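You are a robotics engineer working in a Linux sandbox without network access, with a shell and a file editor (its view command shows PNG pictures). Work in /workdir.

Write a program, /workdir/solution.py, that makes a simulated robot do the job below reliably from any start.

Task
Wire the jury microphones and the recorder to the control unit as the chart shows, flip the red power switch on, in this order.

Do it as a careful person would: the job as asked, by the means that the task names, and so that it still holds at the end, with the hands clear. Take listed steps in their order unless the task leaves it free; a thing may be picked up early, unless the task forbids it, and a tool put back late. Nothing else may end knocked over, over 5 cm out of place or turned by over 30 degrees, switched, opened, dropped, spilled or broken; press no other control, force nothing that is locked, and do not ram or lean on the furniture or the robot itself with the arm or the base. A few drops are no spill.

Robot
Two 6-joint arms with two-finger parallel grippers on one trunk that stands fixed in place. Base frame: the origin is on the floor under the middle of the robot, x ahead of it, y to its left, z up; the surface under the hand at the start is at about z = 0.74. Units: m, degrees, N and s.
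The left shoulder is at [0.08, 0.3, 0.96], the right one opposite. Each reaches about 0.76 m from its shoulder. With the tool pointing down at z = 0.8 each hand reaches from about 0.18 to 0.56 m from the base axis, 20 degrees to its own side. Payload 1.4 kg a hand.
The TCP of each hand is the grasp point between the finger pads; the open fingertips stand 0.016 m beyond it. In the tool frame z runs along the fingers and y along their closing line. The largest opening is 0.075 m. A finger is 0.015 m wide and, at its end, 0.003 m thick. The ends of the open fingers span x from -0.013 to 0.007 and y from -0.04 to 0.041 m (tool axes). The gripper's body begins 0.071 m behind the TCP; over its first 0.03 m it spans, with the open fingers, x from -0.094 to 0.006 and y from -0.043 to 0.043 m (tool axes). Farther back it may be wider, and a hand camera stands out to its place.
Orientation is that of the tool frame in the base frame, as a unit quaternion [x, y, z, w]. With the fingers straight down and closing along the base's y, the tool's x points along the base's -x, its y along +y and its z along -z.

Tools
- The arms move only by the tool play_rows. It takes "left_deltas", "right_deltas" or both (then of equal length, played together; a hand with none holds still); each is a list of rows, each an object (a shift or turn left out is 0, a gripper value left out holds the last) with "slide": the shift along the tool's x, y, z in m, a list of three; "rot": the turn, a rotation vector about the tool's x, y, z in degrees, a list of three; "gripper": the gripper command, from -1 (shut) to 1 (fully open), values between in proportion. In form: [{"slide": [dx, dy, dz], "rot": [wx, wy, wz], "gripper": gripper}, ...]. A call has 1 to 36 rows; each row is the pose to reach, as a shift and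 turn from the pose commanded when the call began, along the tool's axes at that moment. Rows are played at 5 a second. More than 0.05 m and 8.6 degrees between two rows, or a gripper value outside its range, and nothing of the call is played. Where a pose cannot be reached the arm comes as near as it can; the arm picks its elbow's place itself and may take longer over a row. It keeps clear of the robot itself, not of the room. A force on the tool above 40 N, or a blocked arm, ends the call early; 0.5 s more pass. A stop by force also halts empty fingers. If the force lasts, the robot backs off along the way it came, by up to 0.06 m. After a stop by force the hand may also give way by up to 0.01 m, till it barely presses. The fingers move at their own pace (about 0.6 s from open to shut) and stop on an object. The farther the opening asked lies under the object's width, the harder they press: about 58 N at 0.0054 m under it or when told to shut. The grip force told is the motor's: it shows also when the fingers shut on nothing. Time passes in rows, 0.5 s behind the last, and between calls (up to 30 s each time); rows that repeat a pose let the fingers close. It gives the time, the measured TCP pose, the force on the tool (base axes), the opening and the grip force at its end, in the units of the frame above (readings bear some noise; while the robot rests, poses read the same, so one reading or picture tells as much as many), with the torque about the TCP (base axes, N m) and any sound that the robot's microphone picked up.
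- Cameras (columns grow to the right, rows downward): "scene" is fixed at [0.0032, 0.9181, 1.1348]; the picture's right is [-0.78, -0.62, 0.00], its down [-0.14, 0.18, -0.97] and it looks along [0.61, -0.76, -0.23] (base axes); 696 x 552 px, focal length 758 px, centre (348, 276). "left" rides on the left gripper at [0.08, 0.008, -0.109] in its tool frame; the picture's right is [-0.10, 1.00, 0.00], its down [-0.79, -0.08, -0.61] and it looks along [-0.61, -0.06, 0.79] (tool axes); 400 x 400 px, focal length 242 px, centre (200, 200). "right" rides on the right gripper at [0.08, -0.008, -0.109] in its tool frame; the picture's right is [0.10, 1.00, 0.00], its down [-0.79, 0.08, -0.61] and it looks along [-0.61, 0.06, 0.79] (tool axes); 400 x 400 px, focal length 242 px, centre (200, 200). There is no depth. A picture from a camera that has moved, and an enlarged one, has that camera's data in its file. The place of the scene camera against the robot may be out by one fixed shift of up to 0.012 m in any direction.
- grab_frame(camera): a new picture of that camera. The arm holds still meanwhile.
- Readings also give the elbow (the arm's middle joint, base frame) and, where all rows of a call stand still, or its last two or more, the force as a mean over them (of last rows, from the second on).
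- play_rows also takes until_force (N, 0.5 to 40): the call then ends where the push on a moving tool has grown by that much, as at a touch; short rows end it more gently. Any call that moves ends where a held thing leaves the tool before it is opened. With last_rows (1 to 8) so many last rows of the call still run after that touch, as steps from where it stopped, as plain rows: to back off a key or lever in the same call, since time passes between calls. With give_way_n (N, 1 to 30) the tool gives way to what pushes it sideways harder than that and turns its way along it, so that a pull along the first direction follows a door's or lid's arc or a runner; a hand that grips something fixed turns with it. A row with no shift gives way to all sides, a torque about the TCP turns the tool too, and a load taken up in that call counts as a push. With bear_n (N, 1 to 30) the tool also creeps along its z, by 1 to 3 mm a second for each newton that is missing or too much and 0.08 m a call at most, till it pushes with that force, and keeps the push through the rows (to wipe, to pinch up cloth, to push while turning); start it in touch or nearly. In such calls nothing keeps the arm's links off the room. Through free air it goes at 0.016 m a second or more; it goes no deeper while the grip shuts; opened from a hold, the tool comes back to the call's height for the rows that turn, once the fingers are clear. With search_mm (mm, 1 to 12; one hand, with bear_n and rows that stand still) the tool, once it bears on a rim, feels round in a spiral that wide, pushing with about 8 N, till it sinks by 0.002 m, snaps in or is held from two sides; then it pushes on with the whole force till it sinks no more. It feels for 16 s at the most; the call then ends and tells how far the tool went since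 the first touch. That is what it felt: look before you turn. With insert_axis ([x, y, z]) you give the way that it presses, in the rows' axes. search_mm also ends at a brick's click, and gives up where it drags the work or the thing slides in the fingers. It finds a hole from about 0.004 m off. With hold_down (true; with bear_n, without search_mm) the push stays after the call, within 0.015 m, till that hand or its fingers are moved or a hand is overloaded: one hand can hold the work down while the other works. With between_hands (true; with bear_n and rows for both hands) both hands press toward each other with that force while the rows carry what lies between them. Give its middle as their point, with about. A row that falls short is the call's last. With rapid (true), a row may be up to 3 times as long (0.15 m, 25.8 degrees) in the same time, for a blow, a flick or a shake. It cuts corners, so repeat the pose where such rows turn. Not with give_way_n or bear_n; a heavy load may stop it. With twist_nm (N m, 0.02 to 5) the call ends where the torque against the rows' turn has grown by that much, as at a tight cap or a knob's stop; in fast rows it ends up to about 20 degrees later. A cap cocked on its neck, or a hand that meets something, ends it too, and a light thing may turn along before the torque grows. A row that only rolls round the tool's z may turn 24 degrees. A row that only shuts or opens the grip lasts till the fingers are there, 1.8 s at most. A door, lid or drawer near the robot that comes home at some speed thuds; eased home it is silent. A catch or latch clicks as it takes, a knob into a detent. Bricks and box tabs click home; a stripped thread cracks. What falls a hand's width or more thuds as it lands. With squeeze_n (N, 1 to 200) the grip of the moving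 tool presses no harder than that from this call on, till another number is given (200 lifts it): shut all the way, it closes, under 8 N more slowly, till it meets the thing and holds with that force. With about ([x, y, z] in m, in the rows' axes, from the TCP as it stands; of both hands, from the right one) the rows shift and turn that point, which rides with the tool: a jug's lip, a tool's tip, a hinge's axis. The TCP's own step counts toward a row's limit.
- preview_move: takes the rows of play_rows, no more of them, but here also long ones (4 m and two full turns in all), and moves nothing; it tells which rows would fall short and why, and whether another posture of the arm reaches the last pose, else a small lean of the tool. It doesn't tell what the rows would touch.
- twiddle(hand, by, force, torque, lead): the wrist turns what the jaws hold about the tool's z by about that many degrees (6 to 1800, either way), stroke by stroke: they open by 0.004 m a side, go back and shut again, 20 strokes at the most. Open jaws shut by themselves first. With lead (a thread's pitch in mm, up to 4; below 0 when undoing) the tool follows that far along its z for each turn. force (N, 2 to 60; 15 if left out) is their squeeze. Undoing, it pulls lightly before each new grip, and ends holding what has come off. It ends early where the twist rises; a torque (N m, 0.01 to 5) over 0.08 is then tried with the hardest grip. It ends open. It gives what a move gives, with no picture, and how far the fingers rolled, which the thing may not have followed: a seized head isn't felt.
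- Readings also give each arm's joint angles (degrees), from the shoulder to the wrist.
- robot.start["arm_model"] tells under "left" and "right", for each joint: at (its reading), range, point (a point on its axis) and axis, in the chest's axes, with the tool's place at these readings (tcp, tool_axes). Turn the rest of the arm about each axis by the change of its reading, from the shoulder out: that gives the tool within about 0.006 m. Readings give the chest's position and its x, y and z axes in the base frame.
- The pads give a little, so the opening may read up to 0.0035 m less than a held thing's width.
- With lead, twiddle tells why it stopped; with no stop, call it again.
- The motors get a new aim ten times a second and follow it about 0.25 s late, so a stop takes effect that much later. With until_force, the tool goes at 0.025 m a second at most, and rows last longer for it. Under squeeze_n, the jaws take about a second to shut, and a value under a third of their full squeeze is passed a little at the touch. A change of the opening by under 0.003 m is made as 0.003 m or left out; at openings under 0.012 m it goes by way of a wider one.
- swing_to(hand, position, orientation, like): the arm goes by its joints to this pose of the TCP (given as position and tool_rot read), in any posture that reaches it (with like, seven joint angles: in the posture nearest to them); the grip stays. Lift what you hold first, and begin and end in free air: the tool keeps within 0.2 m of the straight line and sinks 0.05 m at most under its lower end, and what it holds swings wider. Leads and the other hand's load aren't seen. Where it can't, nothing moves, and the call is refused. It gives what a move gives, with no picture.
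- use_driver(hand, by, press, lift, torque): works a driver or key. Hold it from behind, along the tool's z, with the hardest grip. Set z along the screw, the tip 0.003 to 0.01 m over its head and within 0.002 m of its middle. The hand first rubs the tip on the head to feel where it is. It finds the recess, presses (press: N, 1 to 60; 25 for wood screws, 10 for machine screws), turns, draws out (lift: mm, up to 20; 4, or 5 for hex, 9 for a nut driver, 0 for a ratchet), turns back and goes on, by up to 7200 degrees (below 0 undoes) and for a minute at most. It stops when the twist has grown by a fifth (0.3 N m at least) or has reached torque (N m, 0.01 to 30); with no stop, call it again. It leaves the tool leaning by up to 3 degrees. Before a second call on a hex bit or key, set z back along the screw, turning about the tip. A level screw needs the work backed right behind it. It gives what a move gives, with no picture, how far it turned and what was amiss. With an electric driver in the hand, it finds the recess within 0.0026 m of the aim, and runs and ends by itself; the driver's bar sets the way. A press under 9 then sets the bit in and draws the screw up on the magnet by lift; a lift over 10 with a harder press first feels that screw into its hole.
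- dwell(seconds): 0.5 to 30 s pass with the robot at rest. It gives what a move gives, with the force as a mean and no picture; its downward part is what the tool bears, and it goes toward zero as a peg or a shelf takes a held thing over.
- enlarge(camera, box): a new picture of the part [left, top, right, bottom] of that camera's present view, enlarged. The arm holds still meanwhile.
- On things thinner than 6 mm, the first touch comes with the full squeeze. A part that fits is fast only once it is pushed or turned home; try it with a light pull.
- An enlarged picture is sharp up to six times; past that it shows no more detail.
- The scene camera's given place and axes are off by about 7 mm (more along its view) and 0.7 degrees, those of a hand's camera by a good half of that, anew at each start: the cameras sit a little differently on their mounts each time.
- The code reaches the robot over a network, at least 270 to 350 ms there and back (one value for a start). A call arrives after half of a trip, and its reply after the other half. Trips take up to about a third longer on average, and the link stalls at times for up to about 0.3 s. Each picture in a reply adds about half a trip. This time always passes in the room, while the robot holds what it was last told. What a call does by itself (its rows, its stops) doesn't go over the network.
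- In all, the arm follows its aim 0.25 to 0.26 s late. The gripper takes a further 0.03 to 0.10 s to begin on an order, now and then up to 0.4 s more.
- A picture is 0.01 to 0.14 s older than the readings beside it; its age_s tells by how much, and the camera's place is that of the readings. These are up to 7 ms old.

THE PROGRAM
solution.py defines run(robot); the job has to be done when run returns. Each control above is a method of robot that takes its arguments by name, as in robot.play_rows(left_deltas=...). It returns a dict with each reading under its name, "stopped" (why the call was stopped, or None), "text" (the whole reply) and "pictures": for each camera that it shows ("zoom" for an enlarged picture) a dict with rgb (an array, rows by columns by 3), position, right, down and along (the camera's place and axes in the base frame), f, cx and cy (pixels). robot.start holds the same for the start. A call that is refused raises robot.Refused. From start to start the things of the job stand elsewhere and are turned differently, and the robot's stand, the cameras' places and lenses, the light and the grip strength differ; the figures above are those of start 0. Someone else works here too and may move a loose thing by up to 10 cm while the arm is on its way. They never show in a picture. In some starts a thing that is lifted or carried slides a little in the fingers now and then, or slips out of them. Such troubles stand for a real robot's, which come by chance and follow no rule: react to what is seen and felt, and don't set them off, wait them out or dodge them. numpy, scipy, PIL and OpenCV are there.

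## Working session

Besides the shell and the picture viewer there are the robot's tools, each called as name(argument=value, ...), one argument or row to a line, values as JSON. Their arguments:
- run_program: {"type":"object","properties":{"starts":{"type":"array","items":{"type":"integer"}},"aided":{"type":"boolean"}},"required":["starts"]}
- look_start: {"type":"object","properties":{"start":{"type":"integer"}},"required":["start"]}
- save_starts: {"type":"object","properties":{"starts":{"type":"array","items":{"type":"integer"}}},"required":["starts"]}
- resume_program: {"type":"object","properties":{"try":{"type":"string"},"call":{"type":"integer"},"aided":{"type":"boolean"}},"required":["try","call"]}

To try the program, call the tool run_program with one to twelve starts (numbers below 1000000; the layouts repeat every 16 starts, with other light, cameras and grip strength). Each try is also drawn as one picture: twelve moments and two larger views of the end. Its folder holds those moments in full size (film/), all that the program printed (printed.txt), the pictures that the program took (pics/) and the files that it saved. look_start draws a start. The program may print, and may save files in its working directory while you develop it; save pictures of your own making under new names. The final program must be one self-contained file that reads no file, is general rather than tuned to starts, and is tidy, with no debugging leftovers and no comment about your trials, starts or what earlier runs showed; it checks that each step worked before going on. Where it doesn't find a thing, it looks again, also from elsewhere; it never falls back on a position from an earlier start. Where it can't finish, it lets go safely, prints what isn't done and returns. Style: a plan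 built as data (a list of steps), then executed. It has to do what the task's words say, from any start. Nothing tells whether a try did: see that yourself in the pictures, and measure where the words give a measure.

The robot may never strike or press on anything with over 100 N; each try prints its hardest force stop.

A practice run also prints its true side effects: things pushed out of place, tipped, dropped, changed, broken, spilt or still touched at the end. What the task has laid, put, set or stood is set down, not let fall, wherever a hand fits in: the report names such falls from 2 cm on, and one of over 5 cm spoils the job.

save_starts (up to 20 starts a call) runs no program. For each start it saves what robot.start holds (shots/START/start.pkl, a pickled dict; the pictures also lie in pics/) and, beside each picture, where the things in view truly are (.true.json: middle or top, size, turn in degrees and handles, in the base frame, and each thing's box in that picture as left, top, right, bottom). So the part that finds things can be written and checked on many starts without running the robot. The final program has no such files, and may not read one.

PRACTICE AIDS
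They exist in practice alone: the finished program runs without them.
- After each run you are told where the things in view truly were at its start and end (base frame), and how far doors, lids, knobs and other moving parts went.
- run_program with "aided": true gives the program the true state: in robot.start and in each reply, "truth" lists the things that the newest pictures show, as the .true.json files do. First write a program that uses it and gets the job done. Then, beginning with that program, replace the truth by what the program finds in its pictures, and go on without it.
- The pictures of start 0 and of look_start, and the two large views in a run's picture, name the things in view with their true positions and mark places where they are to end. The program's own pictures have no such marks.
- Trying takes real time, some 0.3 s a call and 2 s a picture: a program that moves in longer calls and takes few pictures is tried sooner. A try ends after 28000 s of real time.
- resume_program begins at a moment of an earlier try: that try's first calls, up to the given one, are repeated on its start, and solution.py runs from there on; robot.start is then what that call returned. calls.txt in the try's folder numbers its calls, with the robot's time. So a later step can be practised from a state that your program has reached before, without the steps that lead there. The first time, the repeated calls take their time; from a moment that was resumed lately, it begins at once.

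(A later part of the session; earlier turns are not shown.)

run_program(
  starts=[99,68,76,75,115,84],
)

```text
start 99: the program ran to its end; ended at 1099 s after 668 calls; force stops 0; side effects: none; picture: runs/027_start99/film.png
truly, at the start (base frame, m): blue lead middle [0.521, 0.045, 0.743]; blue plug middle [0.448, -0.056, 0.747], turned 157.0 degrees; blue plug middle [0.497, -0.078, 0.747], turned 157.0 degrees; blue lead middle [0.475, -0.39, 0.743]; blue plug middle [0.439, -0.27, 0.747], turned 4.0 degrees; blue plug middle [0.493, -0.266, 0.747], turned 4.0 degrees; blue lead middle [0.443, -0.304, 0.744]; blue plug middle [0.386, -0.193, 0.747], turned 15.0 degrees; blue plug middle [0.438, -0.178, 0.747], turned 16.0 degrees; red lead middle [0.349, 0.245, 0.743]; red plug middle [0.335, 0.112, 0.747], turned -174.0 degrees; red plug middle [0.389, 0.117, 0.747], turned -174.0 degrees; red power switch middle [0.571, 0.067, 0.808], slid to 0.0 (shut 0.0, open 0.014); middle jury microphone middle [0.656, -0.295, 0.863], turned -91.0 degrees; recorder middle [0.6, 0.228, 0.769], turned -90.0 degrees; right jury microphone middle [0.655, -0.439, 0.863], turned -90.0 degrees
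truly, at the end (base frame, m): blue lead middle [0.519, 0.024, 0.75]; blue plug middle [0.531, -0.095, 0.766], turned -91.0 degrees; blue plug middle [0.531, 0.01, 0.768], turned -89.0 degrees; blue lead middle [0.413, -0.346, 0.753]; blue plug middle [0.53, -0.329, 0.766], turned -92.0 degrees; blue plug middle [0.531, -0.406, 0.766], turned -91.0 degrees; blue lead middle [0.418, -0.242, 0.754]; blue plug middle [0.531, -0.16, 0.766], turned -87.0 degrees; blue plug middle [0.532, -0.265, 0.766], turned -90.0 degrees; red lead middle [0.411, 0.17, 0.753]; red plug middle [0.539, 0.111, 0.767], turned -90.0 degrees; red plug middle [0.54, 0.228, 0.766], turned -90.0 degrees; red power switch middle [0.58, 0.054, 0.808], slid to 0.014 (shut 0.0, open 0.014); middle jury microphone middle [0.656, -0.299, 0.863], turned -91.0 degrees; right jury microphone middle [0.656, -0.439, 0.863], turned -91.0 degrees; recorder middle [0.605, 0.228, 0.769], turned -90.0 degrees
truly, parts that move: red power switch slides from 0 (shut) to 14 (open) mm: 0 at the start, 0 to 14 on the way, 14 at the end

start 68: the program ran to its end; ended at 819 s after 480 calls; force stops 0; side effects: none; picture: runs/027_start68/film.png
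truly, at the start (base frame, m): blue lead middle [0.489, 0.31, 0.743]; blue plug middle [0.444, 0.193, 0.747], turned 171.0 degrees; blue plug middle [0.497, 0.185, 0.747], turned 171.0 degrees; blue lead middle [0.467, -0.072, 0.745]; blue plug middle [0.379, 0.013, 0.747], turned 39.0 degrees; blue plug middle [0.421, 0.046, 0.747], turned 39.0 degrees; blue lead middle [0.447, -0.209, 0.743]; blue plug middle [0.416, -0.089, 0.747], turned 2.0 degrees; blue plug middle [0.47, -0.086, 0.747], turned 2.0 degrees; red lead middle [0.347, 0.297, 0.743]; red plug middle [0.327, 0.165, 0.747], turned -177.0 degrees; red plug middle [0.381, 0.168, 0.747], turned -177.0 degrees; red power switch middle [0.572, 0.224, 0.807], slid to 0.0 (shut 0.0, open 0.014); right jury microphone middle [0.636, -0.301, 0.863], turned -86.0 degrees; control unit middle [0.597, 0.218, 0.769], turned -87.0 degrees; recorder middle [0.605, 0.39, 0.769], turned -90.0 degrees
truly, at the end (base frame, m): blue lead middle [0.408, 0.101, 0.752]; blue plug middle [0.531, 0.047, 0.766], turned -90.0 degrees; blue plug middle [0.525, 0.165, 0.765], turned -86.0 degrees; blue lead middle [0.423, -0.106, 0.751]; blue plug middle [0.53, -0.018, 0.766], turned -87.0 degrees; blue plug middle [0.531, -0.115, 0.766], turned -88.0 degrees; blue lead middle [0.426, -0.179, 0.757]; blue plug middle [0.532, -0.178, 0.766], turned -91.0 degrees; blue plug middle [0.531, -0.269, 0.766], turned -92.0 degrees; red lead middle [0.407, 0.328, 0.753]; red plug middle [0.53, 0.265, 0.766], turned -87.0 degrees; red plug middle [0.54, 0.39, 0.766], turned -90.0 degrees; red power switch middle [0.573, 0.21, 0.807], slid to 0.014 (shut 0.0, open 0.014); right jury microphone middle [0.657, -0.302, 0.863], turned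 -90.0 degrees; recorder middle [0.605, 0.39, 0.769], turned -90.0 degrees; control unit middle [0.597, 0.218, 0.769], turned -87.0 degrees
truly, parts that move: red power switch slides from 0 (shut) to 14 (open) mm: 0 at the start, 0 to 14 on the way, 14 at the end

start 76: the program ran to its end; ended at 796 s after 471 calls; force stops 0; side effects: none; picture: runs/027_start76/film.png
truly, at the start (base frame, m): blue lead middle [0.467, 0.222, 0.743]; blue plug middle [0.438, 0.101, 0.747], turned 179.0 degrees; blue plug middle [0.492, 0.1, 0.747], turned 179.0 degrees; blue lead middle [0.39, -0.148, 0.743]; blue plug middle [0.38, -0.023, 0.747], turned -8.0 degrees; blue plug middle [0.433, -0.03, 0.747], turned -8.0 degrees; blue lead middle [0.537, -0.209, 0.743]; blue plug middle [0.456, -0.113, 0.747], turned 28.0 degrees; blue plug middle [0.504, -0.088, 0.747], turned 28.0 degrees; red lead middle [0.393, 0.321, 0.743]; red plug middle [0.342, 0.197, 0.747], turned 169.0 degrees; red plug middle [0.395, 0.187, 0.747], turned 169.0 degrees; red power switch middle [0.561, 0.162, 0.807], slid to 0.0 (shut 0.0, open 0.014); recorder middle [0.589, 0.336, 0.769], turned -75.0 degrees; right jury microphone middle [0.651, -0.362, 0.863], turned -91.0 degrees; middle jury microphone middle [0.657, -0.195, 0.864], turned -90.0 degrees
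truly, at the end (base frame, m): blue lead middle [0.409, 0.039, 0.753]; blue plug middle [0.531, -0.004, 0.766], turned -88.0 degrees; blue plug middle [0.528, 0.093, 0.766], turned -87.0 degrees; blue lead middle [0.411, -0.12, 0.753]; blue plug middle [0.532, -0.068, 0.766], turned -88.0 degrees; blue plug middle [0.532, -0.164, 0.767], turned -89.0 degrees; blue lead middle [0.531, -0.283, 0.748]; blue plug middle [0.531, -0.329, 0.767], turned -88.0 degrees; blue plug middle [0.531, -0.229, 0.768], turned -88.0 degrees; red lead middle [0.405, 0.263, 0.753]; red plug middle [0.53, 0.193, 0.766], turned -86.0 degrees; red plug middle [0.535, 0.341, 0.766], turned -84.0 degrees; red power switch middle [0.574, 0.14, 0.807], slid to 0.014 (shut 0.0, open 0.014); right jury microphone middle [0.657, -0.361, 0.864], turned -90.0 degrees; recorder middle [0.6, 0.347, 0.769], turned -84.0 degrees; middle jury microphone middle [0.658, -0.195, 0.864], turned -90.0 degrees
truly, parts that move: red power switch slides from 0 (shut) to 14 (open) mm: 0 at the start, 0 to 14 on the way, 14 at the end

start 75: the program ran to its end; ended at 1118 s after 667 calls; force stops 0; side effects: none; picture: runs/027_start75/film.png
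truly, at the start (base frame, m): blue lead middle [0.499, 0.319, 0.743]; blue plug middle [0.446, 0.218, 0.747], turned 149.0 degrees; blue plug middle [0.492, 0.19, 0.747], turned 149.0 degrees; blue lead middle [0.468, -0.121, 0.743]; blue plug middle [0.371, -0.042, 0.747], turned 38.0 degrees; blue plug middle [0.414, -0.009, 0.747], turned 38.0 degrees; blue lead middle [0.355, -0.279, 0.743]; blue plug middle [0.364, -0.155, 0.747], turned -16.0 degrees; blue plug middle [0.416, -0.17, 0.747], turned -16.0 degrees; red lead middle [0.398, 0.229, 0.743]; red plug middle [0.391, 0.103, 0.747], turned 178.0 degrees; red plug middle [0.444, 0.101, 0.747], turned 178.0 degrees; red power switch middle [0.58, 0.167, 0.807], slid to 0.0 (shut 0.0, open 0.014); recorder middle [0.595, 0.344, 0.769], turned -93.0 degrees; right jury microphone middle [0.652, -0.336, 0.863], turned -89.0 degrees; middle jury microphone middle [0.645, -0.188, 0.863], turned -88.0 degrees
truly, at the end (base frame, m): blue lead middle [0.414, 0.021, 0.752]; blue plug middle [0.532, -0.006, 0.766], turned -92.0 degrees; blue plug middle [0.527, 0.099, 0.766], turned -87.0 degrees; blue lead middle [0.411, -0.114, 0.752]; blue plug middle [0.531, -0.071, 0.766], turned -90.0 degrees; blue plug middle [0.532, -0.154, 0.765], turned -89.0 degrees; blue lead middle [0.41, -0.257, 0.752]; blue plug middle [0.532, -0.217, 0.766], turned -90.0 degrees; blue plug middle [0.531, -0.301, 0.766], turned -90.0 degrees; red lead middle [0.446, 0.212, 0.758]; red plug middle [0.529, 0.199, 0.766], turned -85.0 degrees; red plug middle [0.54, 0.341, 0.766], turned -89.0 degrees; red power switch middle [0.574, 0.145, 0.807], slid to 0.014 (shut 0.0, open 0.014); recorder middle [0.605, 0.341, 0.769],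 turned -90.0 degrees; right jury microphone middle [0.655, -0.336, 0.863], turned -92.0 degrees; middle jury microphone middle [0.657, -0.185, 0.863], turned -90.0 degrees
truly, parts that move: red power switch slides from 0 (shut) to 14 (open) mm: 0 at the start, 0 to 14 on the way, 14 at the end

start 115: the program ran to its end; ended at 953 s after 556 calls; force stops 0; side effects: none; picture: runs/027_start115/film.png
truly, at the start (base frame, m): blue lead middle [0.521, 0.045, 0.743]; blue plug middle [0.448, -0.056, 0.747], turned 157.0 degrees; blue plug middle [0.497, -0.078, 0.747], turned 157.0 degrees; blue lead middle [0.475, -0.39, 0.743]; blue plug middle [0.439, -0.27, 0.747], turned 4.0 degrees; blue plug middle [0.493, -0.266, 0.747], turned 4.0 degrees; blue lead middle [0.443, -0.304, 0.744]; blue plug middle [0.386, -0.193, 0.747], turned 15.0 degrees; blue plug middle [0.438, -0.178, 0.747], turned 16.0 degrees; red lead middle [0.349, 0.245, 0.743]; red plug middle [0.335, 0.112, 0.747], turned -174.0 degrees; red plug middle [0.389, 0.117, 0.747], turned -174.0 degrees; red power switch middle [0.571, 0.067, 0.808], slid to 0.0 (shut 0.0, open 0.014); middle jury microphone middle [0.656, -0.295, 0.863], turned -91.0 degrees; recorder middle [0.6, 0.228, 0.769], turned -90.0 degrees; right jury microphone middle [0.655, -0.439, 0.863], turned -90.0 degrees
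truly, at the end (base frame, m): blue lead middle [0.518, 0.022, 0.75]; blue plug middle [0.531, -0.097, 0.766], turned -89.0 degrees; blue plug middle [0.531, 0.01, 0.767], turned -89.0 degrees; blue lead middle [0.413, -0.345, 0.753]; blue plug middle [0.531, -0.327, 0.766], turned -91.0 degrees; blue plug middle [0.531, -0.405, 0.766], turned -91.0 degrees; blue lead middle [0.417, -0.242, 0.754]; blue plug middle [0.531, -0.161, 0.765], turned -88.0 degrees; blue plug middle [0.532, -0.264, 0.766], turned -89.0 degrees; red lead middle [0.412, 0.17, 0.753]; red plug middle [0.54, 0.11, 0.767], turned -90.0 degrees; red plug middle [0.54, 0.228, 0.766], turned -90.0 degrees; red power switch middle [0.581, 0.053, 0.808], slid to 0.014 (shut 0.0, open 0.014); right jury microphone middle [0.656, -0.439, 0.863], turned -91.0 degrees; middle jury microphone middle [0.657, -0.295, 0.863], turned -90.0 degrees; recorder middle [0.605, 0.228, 0.769], turned -90.0 degrees
truly, parts that move: red power switch slides from 0 (shut) to 14 (open) mm: 0 at the start, 0 to 14 on the way, 14 at the end

start 84: the program ran to its end; ended at 873 s after 522 calls; force stops 0; side effects: none; picture: runs/027_start84/film.png
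truly, at the start (base frame, m): blue lead middle [0.489, 0.31, 0.743]; blue plug middle [0.444, 0.193, 0.747], turned 171.0 degrees; blue plug middle [0.497, 0.185, 0.747], turned 171.0 degrees; blue lead middle [0.467, -0.072, 0.745]; blue plug middle [0.379, 0.013, 0.747], turned 39.0 degrees; blue plug middle [0.421, 0.046, 0.747], turned 39.0 degrees; blue lead middle [0.447, -0.209, 0.743]; blue plug middle [0.416, -0.089, 0.747], turned 2.0 degrees; blue plug middle [0.47, -0.086, 0.747], turned 2.0 degrees; red lead middle [0.347, 0.297, 0.743]; red plug middle [0.327, 0.165, 0.747], turned -177.0 degrees; red plug middle [0.381, 0.168, 0.747], turned -177.0 degrees; red power switch middle [0.572, 0.224, 0.807], slid to 0.0 (shut 0.0, open 0.014); right jury microphone middle [0.636, -0.301, 0.863], turned -86.0 degrees; control unit middle [0.597, 0.218, 0.769], turned -87.0 degrees; recorder middle [0.605, 0.39, 0.769], turned -90.0 degrees
truly, at the end (base frame, m): blue lead middle [0.409, 0.1, 0.752]; blue plug middle [0.532, 0.047, 0.766], turned -90.0 degrees; blue plug middle [0.527, 0.164, 0.766], turned -86.0 degrees; blue lead middle [0.427, -0.108, 0.752]; blue plug middle [0.532, -0.018, 0.766], turned -88.0 degrees; blue plug middle [0.532, -0.112, 0.766], turned -88.0 degrees; blue lead middle [0.427, -0.176, 0.756]; blue plug middle [0.532, -0.175, 0.766], turned -91.0 degrees; blue plug middle [0.53, -0.271, 0.766], turned -91.0 degrees; red lead middle [0.407, 0.329, 0.753]; red plug middle [0.53, 0.265, 0.766], turned -87.0 degrees; red plug middle [0.54, 0.39, 0.766], turned -90.0 degrees; red power switch middle [0.573, 0.21, 0.807], slid to 0.014 (shut 0.0, open 0.014); recorder middle [0.605, 0.39, 0.769], turned -90.0 degrees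; right jury microphone middle [0.656, -0.302, 0.863], turned -89.0 degrees; control unit middle [0.598, 0.218, 0.769], turned -87.0 degrees
truly, parts that move: red power switch slides from 0 (shut) to 14 (open) mm: 0 at the start, 0 to 14 on the way, 14 at the end
```

```bash
cd /workdir && export OMP_NUM_THREADS=1 OPENBLAS_NUM_THREADS=1 && python dev/sum.py 27 2>&1 | cut -c1-220 | head -150
```

```text
== 68 815s | rrIN@37 L13.9 | clREC@87 L12.6 | m3IN@136 R14.6 | m2OUT@195 R12.1 | m1OUT@244 <tug@247> {plug had to be drawn into open@256} | m1OUT@272 R10.7 | m2IN@320 R15.2 | m1IN@367 L10.2 | clMICS@413 L12.4 knob:False 
== 75 1114s | rrIN@43 L12.9 | clREC@103 L12.4 | m3IN@153 R13.3 | m2OUT@203 R11.7 | m2IN@254 R13.1 | m1OUT@304 R12.7 | m1IN@354 run-13/38 {left arm was stopped on its way@364} | m1IN@380 L14.5 | clMICS@442 STOP(blocked)@4
== 76 791s | rrIN@37 L15.0 | clREC@89 L15.3 | m3IN@142 R14.2 | m2OUT@198 R14.2 | m2IN@252 R10.0 | m1OUT@297 R14.5 | m1IN@348 L12.2 | clMICS@397 L12.8 knob:False knob:True
== 84 869s | rrIN@37 L13.6 | clREC@91 L12.3 | m3IN@139 R14.8 | m2OUT@194 R11.7 | m1OUT@244 R12.8 | m2IN@298 run-21/46 {fingers closed to 0.0 mm@309} | m2IN@324 <tug@324> {plug had to be drawn into open@335} | m2IN@351 ru
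== 99 1094s | rrIN@37 L10.6 | clREC@84 L10.0 | m3IN@136 R14.1 | m2OUT@186 R14.2 | m2IN@234 R11.8 | m1OUT@284 R11.5 | clMICS@332 {left arm was stopped on its way@342} | m1IN@361 <set_down@369> | m1IN@392 <set_down@400> | 
== 115 948s | rrIN@37 L14.2 | clREC@87 L12.3 | m3IN@139 R14.1 | m2OUT@189 R12.6 | m2IN@237 R11.5 | m1OUT@282 R12.1 | clMICS@332 {left arm was stopped on its way@342} | m1IN@361 <set_down@369> | m1IN@392 <set_down@400> | 
```

```bash
cd /workdir && wc -l src/* && cat src/p1_geometry.py src/p2_pictures.py src/p3_arm.py
```

```text
   147 src/p1_geometry.py
   210 src/p2_pictures.py
   234 src/p3_arm.py
   342 src/p4_boxes.py
   303 src/p5_plugs.py
   231 src/p6_grasps.py
   604 src/p7_job.py
    50 src/p8_plan.py
  2121 total
"""Wire the jury microphones and the recorder to the control unit, then switch it on.

The hand cameras do all the measuring. The printed socket plates serve as
targets for finding the boxes and for calibrating the arms; each plug is
measured on the table and again in the fingers, and is lined up with its socket
in one and the same picture before it is pushed home.
"""
import functools
import itertools
import re
from collections import Counter, namedtuple
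from dataclasses import dataclass

import cv2
import numpy as np
from scipy import ndimage
from scipy.spatial.transform import Rotation

MM = 0.001
TABLE = 0.74
UP = np.array([0.0, 0.0, 1.0])


class Trouble(Exception):
    """Something didn't work out; it may be tried again."""


# ------------------------------------------------------------------ geometry

def turn(vector):
    """The rotation matrix of a rotation vector in radians."""
    return cv2.Rodrigues(np.asarray(vector, float))[0]


def turn_vector(matrix):
    return Rotation.from_matrix(matrix).as_rotvec()


def unit(vectors):
    return vectors / np.maximum(np.linalg.norm(vectors, axis=-1, keepdims=True), 1e-12)


def wrap(angle):
    return (angle + np.pi) % (2 * np.pi) - np.pi


@dataclass
class Pose:
    R: np.ndarray
    p: np.ndarray

    def __matmul__(self, other):
        return Pose(self.R @ other.R, self.R @ other.p + self.p)

    def inverse(self):
        return Pose(self.R.T, -self.R.T @ self.p)

    def apply(self, points):
        return np.asarray(points) @ self.R.T + self.p

    def shifted(self, shift):
        """Moved along the outer frame's axes."""
        return Pose(self.R, self.p + shift)

    def advanced(self, x=0.0, y=0.0, z=0.0):
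        """Moved along its own axes."""
        return Pose(self.R, self.apply([x, y, z]))

    def nudged(self, twist):
        """Shifted by twist[:3] and turned on the spot by twist[3:]."""
        return Pose(turn(twist[3:]) @ self.R, self.p + twist[:3])

    def toward(self, other, share):
        step = turn_vector(other.R @ self.R.T)
        return self.nudged(share * np.r_[other.p - self.p, step])

    @property
    def yaw(self):
        return np.arctan2(self.R[1, 0], self.R[0, 0])


def level_pose(x, y, z, yaw):
    return Pose(turn(UP * yaw), np.array([x, y, z], float))


def screw(axis, point, angle):
    R = turn(axis * angle)
    return Pose(R, point - R @ point)


def hand_pose(x, y, z, tilt, yaw=0.0, lean=0.0):
    """Fingers down, tilted forward, headed by yaw and leant sideways (degrees)."""
    return Pose(Rotation.from_euler("yxz", [180 - tilt, lean, yaw], degrees=True).as_matrix(), np.array([x, y, z]))


def hand_numbers(pose):
    """The arguments of hand_pose that give this pose."""
    pitch, lean, yaw = Rotation.from_matrix(pose.R * [-1, 1, -1]).as_euler("yxz", degrees=True)
    return np.r_[pose.p, -pitch, yaw, lean]


def raised(pose, height):
    return pose.shifted(UP * max(0.0, height - pose.p[2]))


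def tukey(residuals, limit):
    return np.clip(1 - (residuals / limit) ** 2, 0, None) ** 2


# ---------------------------------------------------------------- the things

SOCKET_HEIGHT = 26 * MM
BOX_HEIGHT = 58 * MM
BOX_DEPTH = 120 * MM
PLATE = np.array([24.15, 21.6]) * MM
SLOT = np.array([13.4, 9.8]) * MM
RING = 8.15 * MM
LABEL_BAND = (14.8 * MM, 27.2 * MM)
LABEL_WIDTH = {"IN": 14.8 * MM, "OUT": 32 * MM, "REC": 29.1 * MM, "MICS": 36.9 * MM}


@dataclass(frozen=True, eq=False)
class BoxKind:
    """A box's front: its width, its shade and its sockets as label: (offset to the left, plug colour)."""
    width: float
    dark: bool
    least_score: float
    sockets: dict


MICROPHONE = BoxKind(125 * MM, True, 0.72, {"IN": (32 * MM, "blue"), "OUT": (-32 * MM, "blue")})
BOXES = {
    "recorder": BoxKind(110 * MM, False, 0.7, {"IN": (0.0, "red")}),
    "control": BoxKind(180 * MM, False, 0.56, {"REC": (50 * MM, "red"), "MICS": (-50 * MM, "blue")}),
    "microphone 1": MICROPHONE,
    "microphone 2": MICROPHONE,
    "microphone 3": MICROPHONE,
}

CABLE = 400 * MM

OPEN = 75 * MM
TRAVEL_HEIGHT = TABLE + 0.11
FINGERTIP = np.array([7.0, 0.0, 16.0]) * MM
FINGER_PROFILE = np.array([
    # tool z, forward reach (tool -x), thickness
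    [16, 8, 2], [-8, 24, 6], [-20, 33, 10], [-36, 58, 19], [-50, 92, 27], [-71, 94, 32]]) * MM


# ------------------------------------------------------------------ pictures

class Picture:
    """A hand camera's picture. Its pose is the best estimate of where the camera truly was."""

    def __init__(self, shot, arm):
        self.rgb = shot["rgb"].astype(np.float32)
        self.f = shot["f"]
        self.centre = np.array([shot["cx"], shot["cy"]]) - 0.5
        self.arm = arm
        self.gap = arm.gap
        self.joints = arm.joints.copy()
        self.read_tool = arm.swung(camera_pose(shot) @ arm.given_mount.inverse(), -arm.lag)
        self.pose = arm.corrected(self.read_tool, self.joints) @ arm.mount
        self._channels = {}

    def widen(self, right_half):
        """Join the neighbouring enlargement on, matching its exposure."""
        seam = np.median((self.rgb[:, -2:].mean(1) + 1) / (right_half["rgb"][:, :2].mean(1) + 1), axis=0)
        self.rgb = np.hstack([self.rgb, right_half["rgb"] * seam.astype(np.float32)])

    @property
    def tool(self):
        return self.pose @ self.arm.mount.inverse()

    def channel(self, name):
        if name not in self._channels:
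            r, g, b = cv2.split(self.rgb)
            if name == "free":
                image = self._free_of_hand()
            elif name == "grey":
                image = (r + g + b) / 3
            elif name == "light":
                image = self.rgb.max(2)
            elif name == "blue":
                image = b - r
            elif name == "red":
                image = r - g
            elif name == "is blue":
                image = (b - r > 0.28 * b + 8) & (b > 50)
            elif name == "is red":
                image = (r - np.maximum(g, b) > 0.38 * r + 8) & (r > 45)
            elif name == "is lead":
                image = np.maximum(self.channel("is blue"), self.channel("is red")) * self.channel("free")
            else:
                leads = self.channel("is blue") * (b > 85) + self.channel("is red") * (r > 60)
                leads = cv2.dilate(leads, np.ones((5, 5)))
                image = self.channel("free") * (leads == 0)
            self._channels[name] = image.astype(np.float32)
        return self._channels[name]

    def _free_of_hand(self):
        mask = np.ones(self.rgb.shape[:2], np.uint8)
        to_camera = self.arm.mount.inverse()
        for part in hand_parts(self.gap, margin=0.6 * MM):
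            pixels = self._pixels(to_camera.apply(part))
            cv2.fillConvexPoly(mask, cv2.convexHull(np.round(pixels).astype(np.int32)), 0)
        return mask

    def cover(self, cloud):
        """Take whatever lies behind this convex cloud as hidden."""
        cv2.fillConvexPoly(self.channel("bare"), cv2.convexHull(np.round(self.project(cloud)).astype(np.int32)), 0)

    def mark_plugs(self, point):
        """Make the channel "is plug": the parts of leads near this point that are thicker than a cable."""
        size = 2 * int(3.9 * MM * self.scale(point)) + 1
        disc = cv2.getStructuringElement(cv2.MORPH_ELLIPSE, (size, size))
        self._channels["is plug"] = cv2.morphologyEx(self.channel("is lead"), cv2.MORPH_OPEN, disc)

    def _pixels(self, local):
        return self.f * local[..., :2] / np.maximum(local[..., 2:], 5 * MM) + self.centre

    def project(self, points):
        return self._pixels((np.asarray(points) - self.pose.p) @ self.pose.R)

    def scale(self, points):
        """Pixels per metre at these points."""
        return self.f / np.maximum((np.asarray(points) - self.pose.p) @ self.pose.R[:, 2], 5 * MM)

    def read(self, name, pixels):
        """A channel's values at these pixels; zero outside the picture."""
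        pixels = np.asarray(pixels, np.float32)
        grid = pixels.reshape(len(pixels), -1, 2)
        values = cv2.remap(self.channel(name), grid, None, cv2.INTER_LINEAR)
        return values.reshape(pixels.shape[:-1])

    def sample(self, name, points):
        return self.read(name, self.project(points))

    def on_plane(self, pixels, height):
        rays = np.concatenate([(pixels - self.centre) / self.f, np.ones(pixels.shape[:-1] + (1,))], -1) @ self.pose.R.T
        return self.pose.p + rays * (height - self.pose.p[2]) / np.minimum(rays[..., 2:], -1e-3)

    def slopes(self, points, normals):
        """How far each point's image moves along its pixel normal as the point moves in the room."""
        local = (points - self.pose.p) @ self.pose.R
        along = -(normals * local[:, :2]).sum(1, keepdims=True) / local[:, 2:]
        return (np.hstack([normals, along]) * self.f / local[:, 2:]) @ self.pose.R.T

    def find_edges(self, name, pixels, normals, reach, sign, length=2.0, mask="free"):
        """Offsets along the normals to the nearest clear edge, and each edge's strength.

        sign is +1 where the channel rises along the normal, -1 where it falls, 0 for a thin light line.
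        """
        steps = np.arange(-np.ceil(reach + 2), np.ceil(reach + 2) + 0.1, 0.5)
        tangents = normals[:, ::-1] * [1, -1] * np.reshape(length, (-1, 1))
        grid = (pixels[:, None, None] + steps[:, None, None] * normals[:, None, None]
                + np.linspace(-1, 1, 5)[:, None] * tangents[:, None, None])
        profile = self.read(name, grid).mean(2)
        usable = ndimage.minimum_filter1d(self.read(mask, grid).min(2), 7, axis=1) > 0.99
        sign = np.broadcast_to(sign, len(pixels))[:, None]
        rise = 2 * ndimage.gaussian_filter1d(profile, 2.0, axis=1, order=1, mode="nearest")
        line = -6 * ndimage.gaussian_filter1d(profile, 2.4, axis=1, order=2, mode="nearest")
        response = np.where(sign == 0, line, rise * sign)
        left, middle, right = response[:, :-2], response[:, 1:-1], response[:, 2:]
        steps = steps[1:-1]
        peak = (middle >= left) & (middle > right) & usable[:, 1:-1] & (np.abs(steps) <= reach)
        merit = np.where(peak, middle * (1 - 0.5 * (steps / reach) ** 2), 0)
        rows, best = np.arange(len(pixels)), merit.argmax(1)
        left, middle, right = left[rows, best], middle[rows, best], right[rows, best]
        offset = steps[best] + 0.25 * np.clip((right - left) / np.maximum(2 * middle - left - right, 1e-6), -1, 1)
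        return offset, np.where(merit[rows, best] > 0, middle, 0)

    def edge_normals(self, points, tangents, outwards):
        """Where edge points appear, and the pixel normals that point to their outer side."""
        pixels = self.project(points)
        normals = unit(self.project(points + MM * tangents) - pixels)[:, ::-1] * [1, -1]
        side = ((self.project(points + MM * outwards) - pixels) * normals).sum(1, keepdims=True)
        return pixels, normals * np.where(side < 0, -1, 1)


def camera_pose(shot):
    axes = np.column_stack([shot["right"], shot["down"], shot["along"]])
    return Pose(Rotation.from_matrix(axes).as_matrix(), np.array(shot["position"], float))


def hand_parts(gap, margin=0.0):
    """The fingers and the gripper's body as convex clouds of points in the tool frame."""
    parts = []
    for side in (-1, 1):
        rings = [[(x, side * (gap / 2 + y), z + margin) for x in (FINGERTIP[0] + margin, -reach)
                  for y in (-margin, thickness + margin)] for z, reach, thickness in FINGER_PROFILE]
        parts += [np.array(low + high) for low, high in zip(rings, rings[1:])]
    parts.append(np.array(list(itertools.product((0.008, -0.094), (-0.05, 0.05), (-0.052, -0.1)))))
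    return parts


def masked_match(image, mask, template, visible):
    """Normalised correlation of a template over an image, counting only unmasked pixels."""
    def total(a, b):
        return cv2.matchTemplate(a, b, cv2.TM_CCORR)

    image = (image - image[mask > 0].mean() if mask.any() else image) * mask
    template = template - template.mean()
    ones = np.ones_like(template)
    count = np.maximum(total(mask, ones), 1)
    image_sum, template_sum = total(image, ones), total(mask, template)
    covariance = total(image, template) - image_sum * template_sum / count
    spread = (np.maximum(total(image * image, ones) - image_sum ** 2 / count, 4 * count)
              * np.maximum(total(mask, template * template) - template_sum ** 2 / count, 1e-3 * count))
    return np.where(count >= visible * template.size, covariance / np.sqrt(spread), 0)


def fit_fingers(picture):
    """Where the camera sits on its hand, from the outlines of the open fingertips; None if they aren't clear."""
    picture.pose = picture.arm.given_mount
    points, tangents, outwards, sides = [], [], [], []
    for side in (-1, 1):
        inner = FINGERTIP + [0, side * picture.gap / 2, 0]
        back = (inner + [0, side * 1.9 * MM, 0], np.array([0, side * 0.175, -1]), side, 4, 22)
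        end = (inner, np.array([-1, 0, 0]), -side, 2.5, 10)
        for start, along, facing, near, far in (back, end):
            for distance in np.linspace(near, far, 10):
                points.append(start + along * distance * MM)
                tangents.append(along)
                outwards.append([0, facing, 0])
                sides.append(side)
    points, tangents, outwards, sides = map(np.array, (points, tangents, outwards, sides))

    pixels, normals = picture.edge_normals(points, tangents, outwards)
    shifts = np.stack(np.meshgrid(np.arange(-70, 71.0), np.arange(-80, 81.0)), -1).reshape(-1, 1, 2)
    found = np.zeros_like(pixels)
    for side in (-1, 1):
        mine = sides == side
        outside, inside = (picture.read("light", pixels[mine] + shifts + way * 2 * normals[mine]) for way in (1, -1))
        contrast = np.clip((outside - inside) / (outside + inside + 20), -0.1, 0.3) * (np.minimum(outside, inside) > 0)
        found[mine] = pixels[mine] + shifts[contrast.mean(1).argmax()]
    for _ in range(5):
        slopes = np.vstack([picture.slopes(points, np.tile(axis, (len(points), 1))) for axis in np.eye(2)])
        misfit = (picture.project(points) - found).T.ravel()
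        picture.pose = picture.pose.shifted(np.linalg.lstsq(slopes, misfit, rcond=None)[0])

    picture._channels["free"] = np.ones(picture.rgb.shape[:2], np.float32)
    for reach in (6, 4, 3, 2, 2):
        pixels, normals = picture.edge_normals(points, tangents, outwards)
        offset, strength = picture.find_edges("light", pixels, normals, reach, 1)
        weight = (strength > 5) * tukey(offset, reach + 0.5)
        slopes = picture.slopes(points, normals)
        slopes = np.hstack([-slopes, np.cross(slopes, points - FINGERTIP)])
        stiffness = np.diag([1e3] * 3 + [0.3 / np.radians(0.4) ** 2] * 3)
        off_given = np.r_[0, 0, 0, turn_vector(picture.pose.R @ picture.arm.given_mount.R.T)]
        step = np.linalg.solve(slopes.T @ (weight[:, None] * slopes) + stiffness,
                               slopes.T @ (weight * offset) - stiffness @ off_given)
        about_tip = Pose(turn(step[3:]), FINGERTIP - turn(step[3:]) @ FINGERTIP + step[:3])
        picture.pose = about_tip @ picture.pose
    agreed = ((strength > 5) & (np.abs(offset) < 1)).reshape(4, -1).mean(1)
    plausible = np.linalg.norm(picture.pose.p - picture.arm.given_mount.p) < 22 * MM
    return picture.pose if agreed.min() >= 0.5 and plausible else None


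# ---------------------------------------------------------------------- arms

class Arm:
    """One arm: its kinematics, its calibration and its moves, all in true poses."""

    ERROR_SPREAD = np.r_[np.radians([0.7] * 3 + [2.2] * 3 + [0.4] * 3), [3 * MM, 1.5 * MM, 1.5 * MM]]
    STIFFNESS = np.array([300, 300, 300, 12, 12, 12])  # N m per radian, shoulder to wrist
    ELBOW, LEAST_BEND = 2, np.radians(21)
    PLAY = np.radians(0.165)  # the most that the arm lags behind the motor of its upright shoulder joint

    def __init__(self, robot, side):
        self.robot, self.side = robot, side
        self.sign = 1 if side == "left" else -1
        model = robot.start["arm_model"][side]
        self.moving = [j for j, axis in enumerate(model["axis"]) if np.linalg.norm(axis) > 0.5]
        chest = Pose(np.array(robot.start["chest axes"]).T, np.array(robot.start["chest position"]))
        self.home = np.radians(model["at"])[self.moving]
        self.limits = np.radians(model["range"])[self.moving]
        self.axes = unit(np.array(model["axis"])[self.moving] @ chest.R.T)
        self.points = chest.apply(np.array(model["point"])[self.moving])
        self.home_tool = self.command = self.tool_in(robot.start)
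        self.clicked = self.strained = False
        self.pan, self.lag = self.home[0], 0.0
        self.take_readings(robot.start)
        self.given_mount = self.read_tool.inverse() @ camera_pose(robot.start["pictures"][side])
        self.mount = self.given_mount
        self.focal = robot.start["pictures"][side]["f"]
        self.errors = np.zeros(len(self.ERROR_SPREAD))

    def tool_in(self, reply):
        return Pose(Rotation.from_quat(reply[self.side + "_tool_rot"]).as_matrix(), np.array(reply[self.side + "_position"]))

    def take_readings(self, reply):
        self.read_tool = self.tool_in(reply)
        self.joints = np.radians(reply[self.side + "_joint angles"])[self.moving]
        self.gap = reply[self.side + "_finger_gap"]
        pan = self.solve(self.read_tool, self.joints)[0][0]
        self.pan, self.lag = pan, np.clip(self.lag + pan - self.pan, -self.PLAY, self.PLAY)
        self.listen(reply)

    def listen(self, reply):
        self.clicked |= bool(re.search(r"^heard.*(snap|click)", reply["text"], re.MULTILINE))

    def chain(self, joints):
        """The joints' axes, points on them, and the tool's pose at these angles."""
        moved = Pose(np.eye(3), np.zeros(3))
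        axes, points = [], []
        for axis, point, angle in zip(self.axes, self.points, joints - self.home):
            axes.append(moved.R @ axis)
            points.append(moved.apply(point))
            moved = moved @ screw(axis, point, angle)
        return np.array(axes), np.array(points), moved @ self.home_tool

    def solve(self, tool, seed=None):
        """Joint angles for a tool pose, and how far (radians) they stay inside their limits; below 0 if out of reach."""
        joints = (self.home if seed is None else seed).copy()
        for _ in range(40):
            axes, points, now = self.chain(joints)
            miss = np.r_[tool.p - now.p, 0.2 * turn_vector(tool.R @ now.R.T)]
            if np.linalg.norm(miss) < 0.05 * MM:
                return joints, min((joints - self.limits[:, 0]).min(), (self.limits[:, 1] - joints).min())
            slopes = np.hstack([np.cross(axes, now.p - points), 0.2 * axes]).T
            step = np.linalg.solve(slopes.T @ slopes + 1e-5 * np.eye(6), slopes.T @ miss)
            step *= min(1, 0.5 / np.abs(step).max())
            joints = np.clip(joints + step, self.limits[:, 0] - 0.1, self.limits[:, 1] + 0.1)
        return joints, -1.0

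    def error_axes(self, read_tool, joints):
        """The axes about which the true hand is turned from the read one: the joints, and the mount at the fingertips."""
        axes, points, _ = self.chain(joints)
        return np.vstack([axes, read_tool.R.T]), np.vstack([points, [read_tool.apply(FINGERTIP)] * 3])

    def corrected(self, read_tool, joints):
        pose = read_tool
        for axis, point, angle in list(zip(*self.error_axes(read_tool, joints), self.errors))[::-1]:
            pose = screw(axis, point, angle) @ pose
        return pose.shifted(self.errors[9:])

    def error_slopes(self, read_tool, joints, point):
        """How a frame at this point of the hand shifts and turns with each of the arm's errors."""
        axes, points = self.error_axes(read_tool, joints)
        return np.hstack([np.hstack([np.cross(axes, point - points), axes]).T, np.eye(6, 3)])

    def swung(self, pose, angle):
        return screw(self.axes[0], self.points[0], angle) @ pose

    @property
    def tool(self):
        return self.corrected(self.swung(self.read_tool, -self.lag), self.joints)

    def as_read(self, tool):
        """What the readings will say when the tool is truly at this pose."""
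        joints, _ = self.solve(tool, self.joints)
        swing = joints[0] - self.solve(self.tool, self.joints)[0][0]
        read = tool
        for _ in range(2):
            read = read @ self.corrected(read, joints - self.errors[:6]).inverse() @ tool
        return self.swung(read, np.clip(self.lag + 4 * swing, -self.PLAY, self.PLAY))

    def reaches(self, tool):
        """Whether the arm takes this pose, and the one above it, with some room to spare."""
        seed = self.home + self.errors[:6]
        seed[-1] = self.sign * np.radians(np.clip(hand_numbers(tool)[4], -100, 100))
        solutions = (self.solve(pose, seed) for pose in (tool, raised(tool, TRAVEL_HEIGHT)))
        return all(margin > np.radians(3) + np.abs(self.errors[3:6]).max() and joints[self.ELBOW] > 1.2 * self.LEAST_BEND
                   for joints, margin in solutions)

    def within_reach(self, commands):
        """These commands, each drawn a little toward the shoulder if that keeps the elbow bent."""
        seed = self.joints
        for command in commands:
            inward = unit((self.points[0] - command.p) * [1, 1, 0])
            for pull in np.arange(0, 19, 3) * MM:
                joints, margin = self.solve(command.shifted(pull * inward), seed)
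                if margin > -0.5 and joints[self.ELBOW] > self.LEAST_BEND:
                    seed, command = joints, command.shifted(pull * inward)
                    break
            yield command

    def play(self, commands, gap=None):
        """Play commanded poses as rows, with the fingers at this opening. Gives whether all of them ran."""
        for first in range(0, len(commands), 24):
            rows = []
            for pose in commands[first:first + 24]:
                step = self.command.inverse() @ pose
                rows.append({"slide": step.p.tolist(), "rot": np.degrees(turn_vector(step.R)).tolist()})
                if gap is not None:
                    rows[-1]["gripper"] = float(np.clip(2 * gap / OPEN - 1, -1, 1))
            reply = self.robot.play_rows(**{self.side + "_deltas": rows})
            self.take_readings(reply)
            if reply["stopped"] or "out of reach" in reply["text"]:
                self.command = self.read_tool
                return False
            self.command = pose
        return True

    def steer(self, *commands, stride=30 * MM, gap=None):
        """Take the command through these poses in straight lines, a stride to a row, and rest at the last."""
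        rows, last = [], hand_numbers(self.command)
        for numbers in map(hand_numbers, commands):
            way = numbers - last
            count = int(max(np.linalg.norm(way[:3]) / stride, np.abs(way[3:]).sum() / 8)) + 1
            rows += [hand_pose(*(last + way * (k + 1) / count)) for k in range(count)]
            last = numbers
        rows = list(self.within_reach(rows))
        return self.play(rows + rows[-1:], gap)

    def move(self, *tools, **options):
        """Go through these true poses."""
        if not self.steer(*map(self.as_read, tools), **options):
            raise Trouble(f"the {self.side} arm was stopped on its way")

    def travel(self, tool, gap=None):
        """Go to a pose by a way that passes over the boxes."""
        self.command = self.read_tool
        self.move(raised(self.tool, TRAVEL_HEIGHT), raised(tool, TRAVEL_HEIGHT), tool, gap=gap)

    def visit(self, tools, gap):
        """Travel to each of these poses that is within reach, one for each turn of the caller's loop."""
        for tool in filter(self.reaches, tools):
            self.travel(tool, gap)
            yield tool

    def approach(self, *tools, stride=8 * MM):
        """Go through poses nearby, making up for half of what the soft joints have left the hand off its command."""
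        slack = self.command.toward(self.read_tool, 0.5).inverse() @ self.command
        if not self.steer(*[self.as_read(tool) @ slack for tool in tools], stride=stride):
            raise Trouble(f"the {self.side} arm was stopped on its way")

    def land(self, *tools):
        """Go through these poses, and come down gently on the last."""
        self.approach(*[tool.shifted(UP * 4 * MM) for tool in tools])
        self.approach(tools[-1], stride=1.5 * MM)

    def haul(self, *tools):
        """Take a lead through these poses in short steps, and give way if it is caught."""
        way, loaded = [self.tool], self.gap
        for tool in tools:
            last, step = hand_numbers(way[-1]), hand_numbers(tool) - hand_numbers(way[-1])
            count = int(max(np.linalg.norm(step[:3]) / (12 * MM), np.abs(step[3:]).max() / 10)) + 1
            way += [hand_pose(*(last + step * (k + 1) / count)) for k in range(count)]
        done, strain, self.strained = 0, 0.0, False
        while done < len(way) - 1:
            ahead = way[done + 1:done + (4 if strain < 2.5 else 2)]
            self.move(*ahead, stride=15 * MM)
            done += len(ahead)
            strain = np.degrees(np.linalg.norm(turn_vector(self.slack.R)))
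            self.strained |= strain > 2.5
            if self.gap < 0.6 * loaded:
                raise Trouble("the lead has slipped out of the fingers")
            if strain > 6:
                self.move(*way[max(0, done - 4):done][::-1], stride=15 * MM)
                raise Trouble("the cable is caught")

    @property
    def slack(self):
        """Where the command lies in the tool's frame."""
        return self.read_tool.inverse() @ self.command

    def deflections(self, point, force):
        """How far each joint gives when the hand pushes with this force at a point."""
        axes, points, _ = self.chain(self.joints)
        return np.cross(axes, point - points) @ force / self.STIFFNESS

    def yielding(self, point, force):
        """How far the command has to lie beyond the tool, in the tool's frame, to push with this force at a point."""
        return self.chain(self.joints)[2].inverse() @ self.chain(self.joints + self.deflections(point, force))[2]

    def strongest(self, point, direction):
        """The most force that the wrist can exert this way without being taken for blocked."""
        return np.radians(17) / np.abs(self.deflections(point, direction)).max()

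    def set_fingers(self, gap):
        self.play([self.command] * 4, gap)

    def zoom(self, box):
        reply = self.robot.enlarge(camera=self.side, box=[int(edge) for edge in box])
        self.listen(reply)
        return reply["pictures"]["zoom"]

    def wide_picture(self):
        """The half of the camera's view that the fingers leave free, enlarged twice."""
        picture = Picture(self.zoom([0, 0, 200, 200]), self)
        picture.widen(self.zoom([200, 0, 400, 200]))
        return picture

    def close_picture(self, point, width):
        """An enlargement of a field this wide around where this point should be."""
        local = (self.tool @ self.mount).inverse().apply(point)
        size = int(np.clip(self.focal * width / local[2], 68, 240))
        corner = np.clip(self.focal * local[:2] / local[2] + 200 - size / 2, 0, 400 - size).astype(int)
        return Picture(self.zoom([*corner, *(corner + size)]), self)
```

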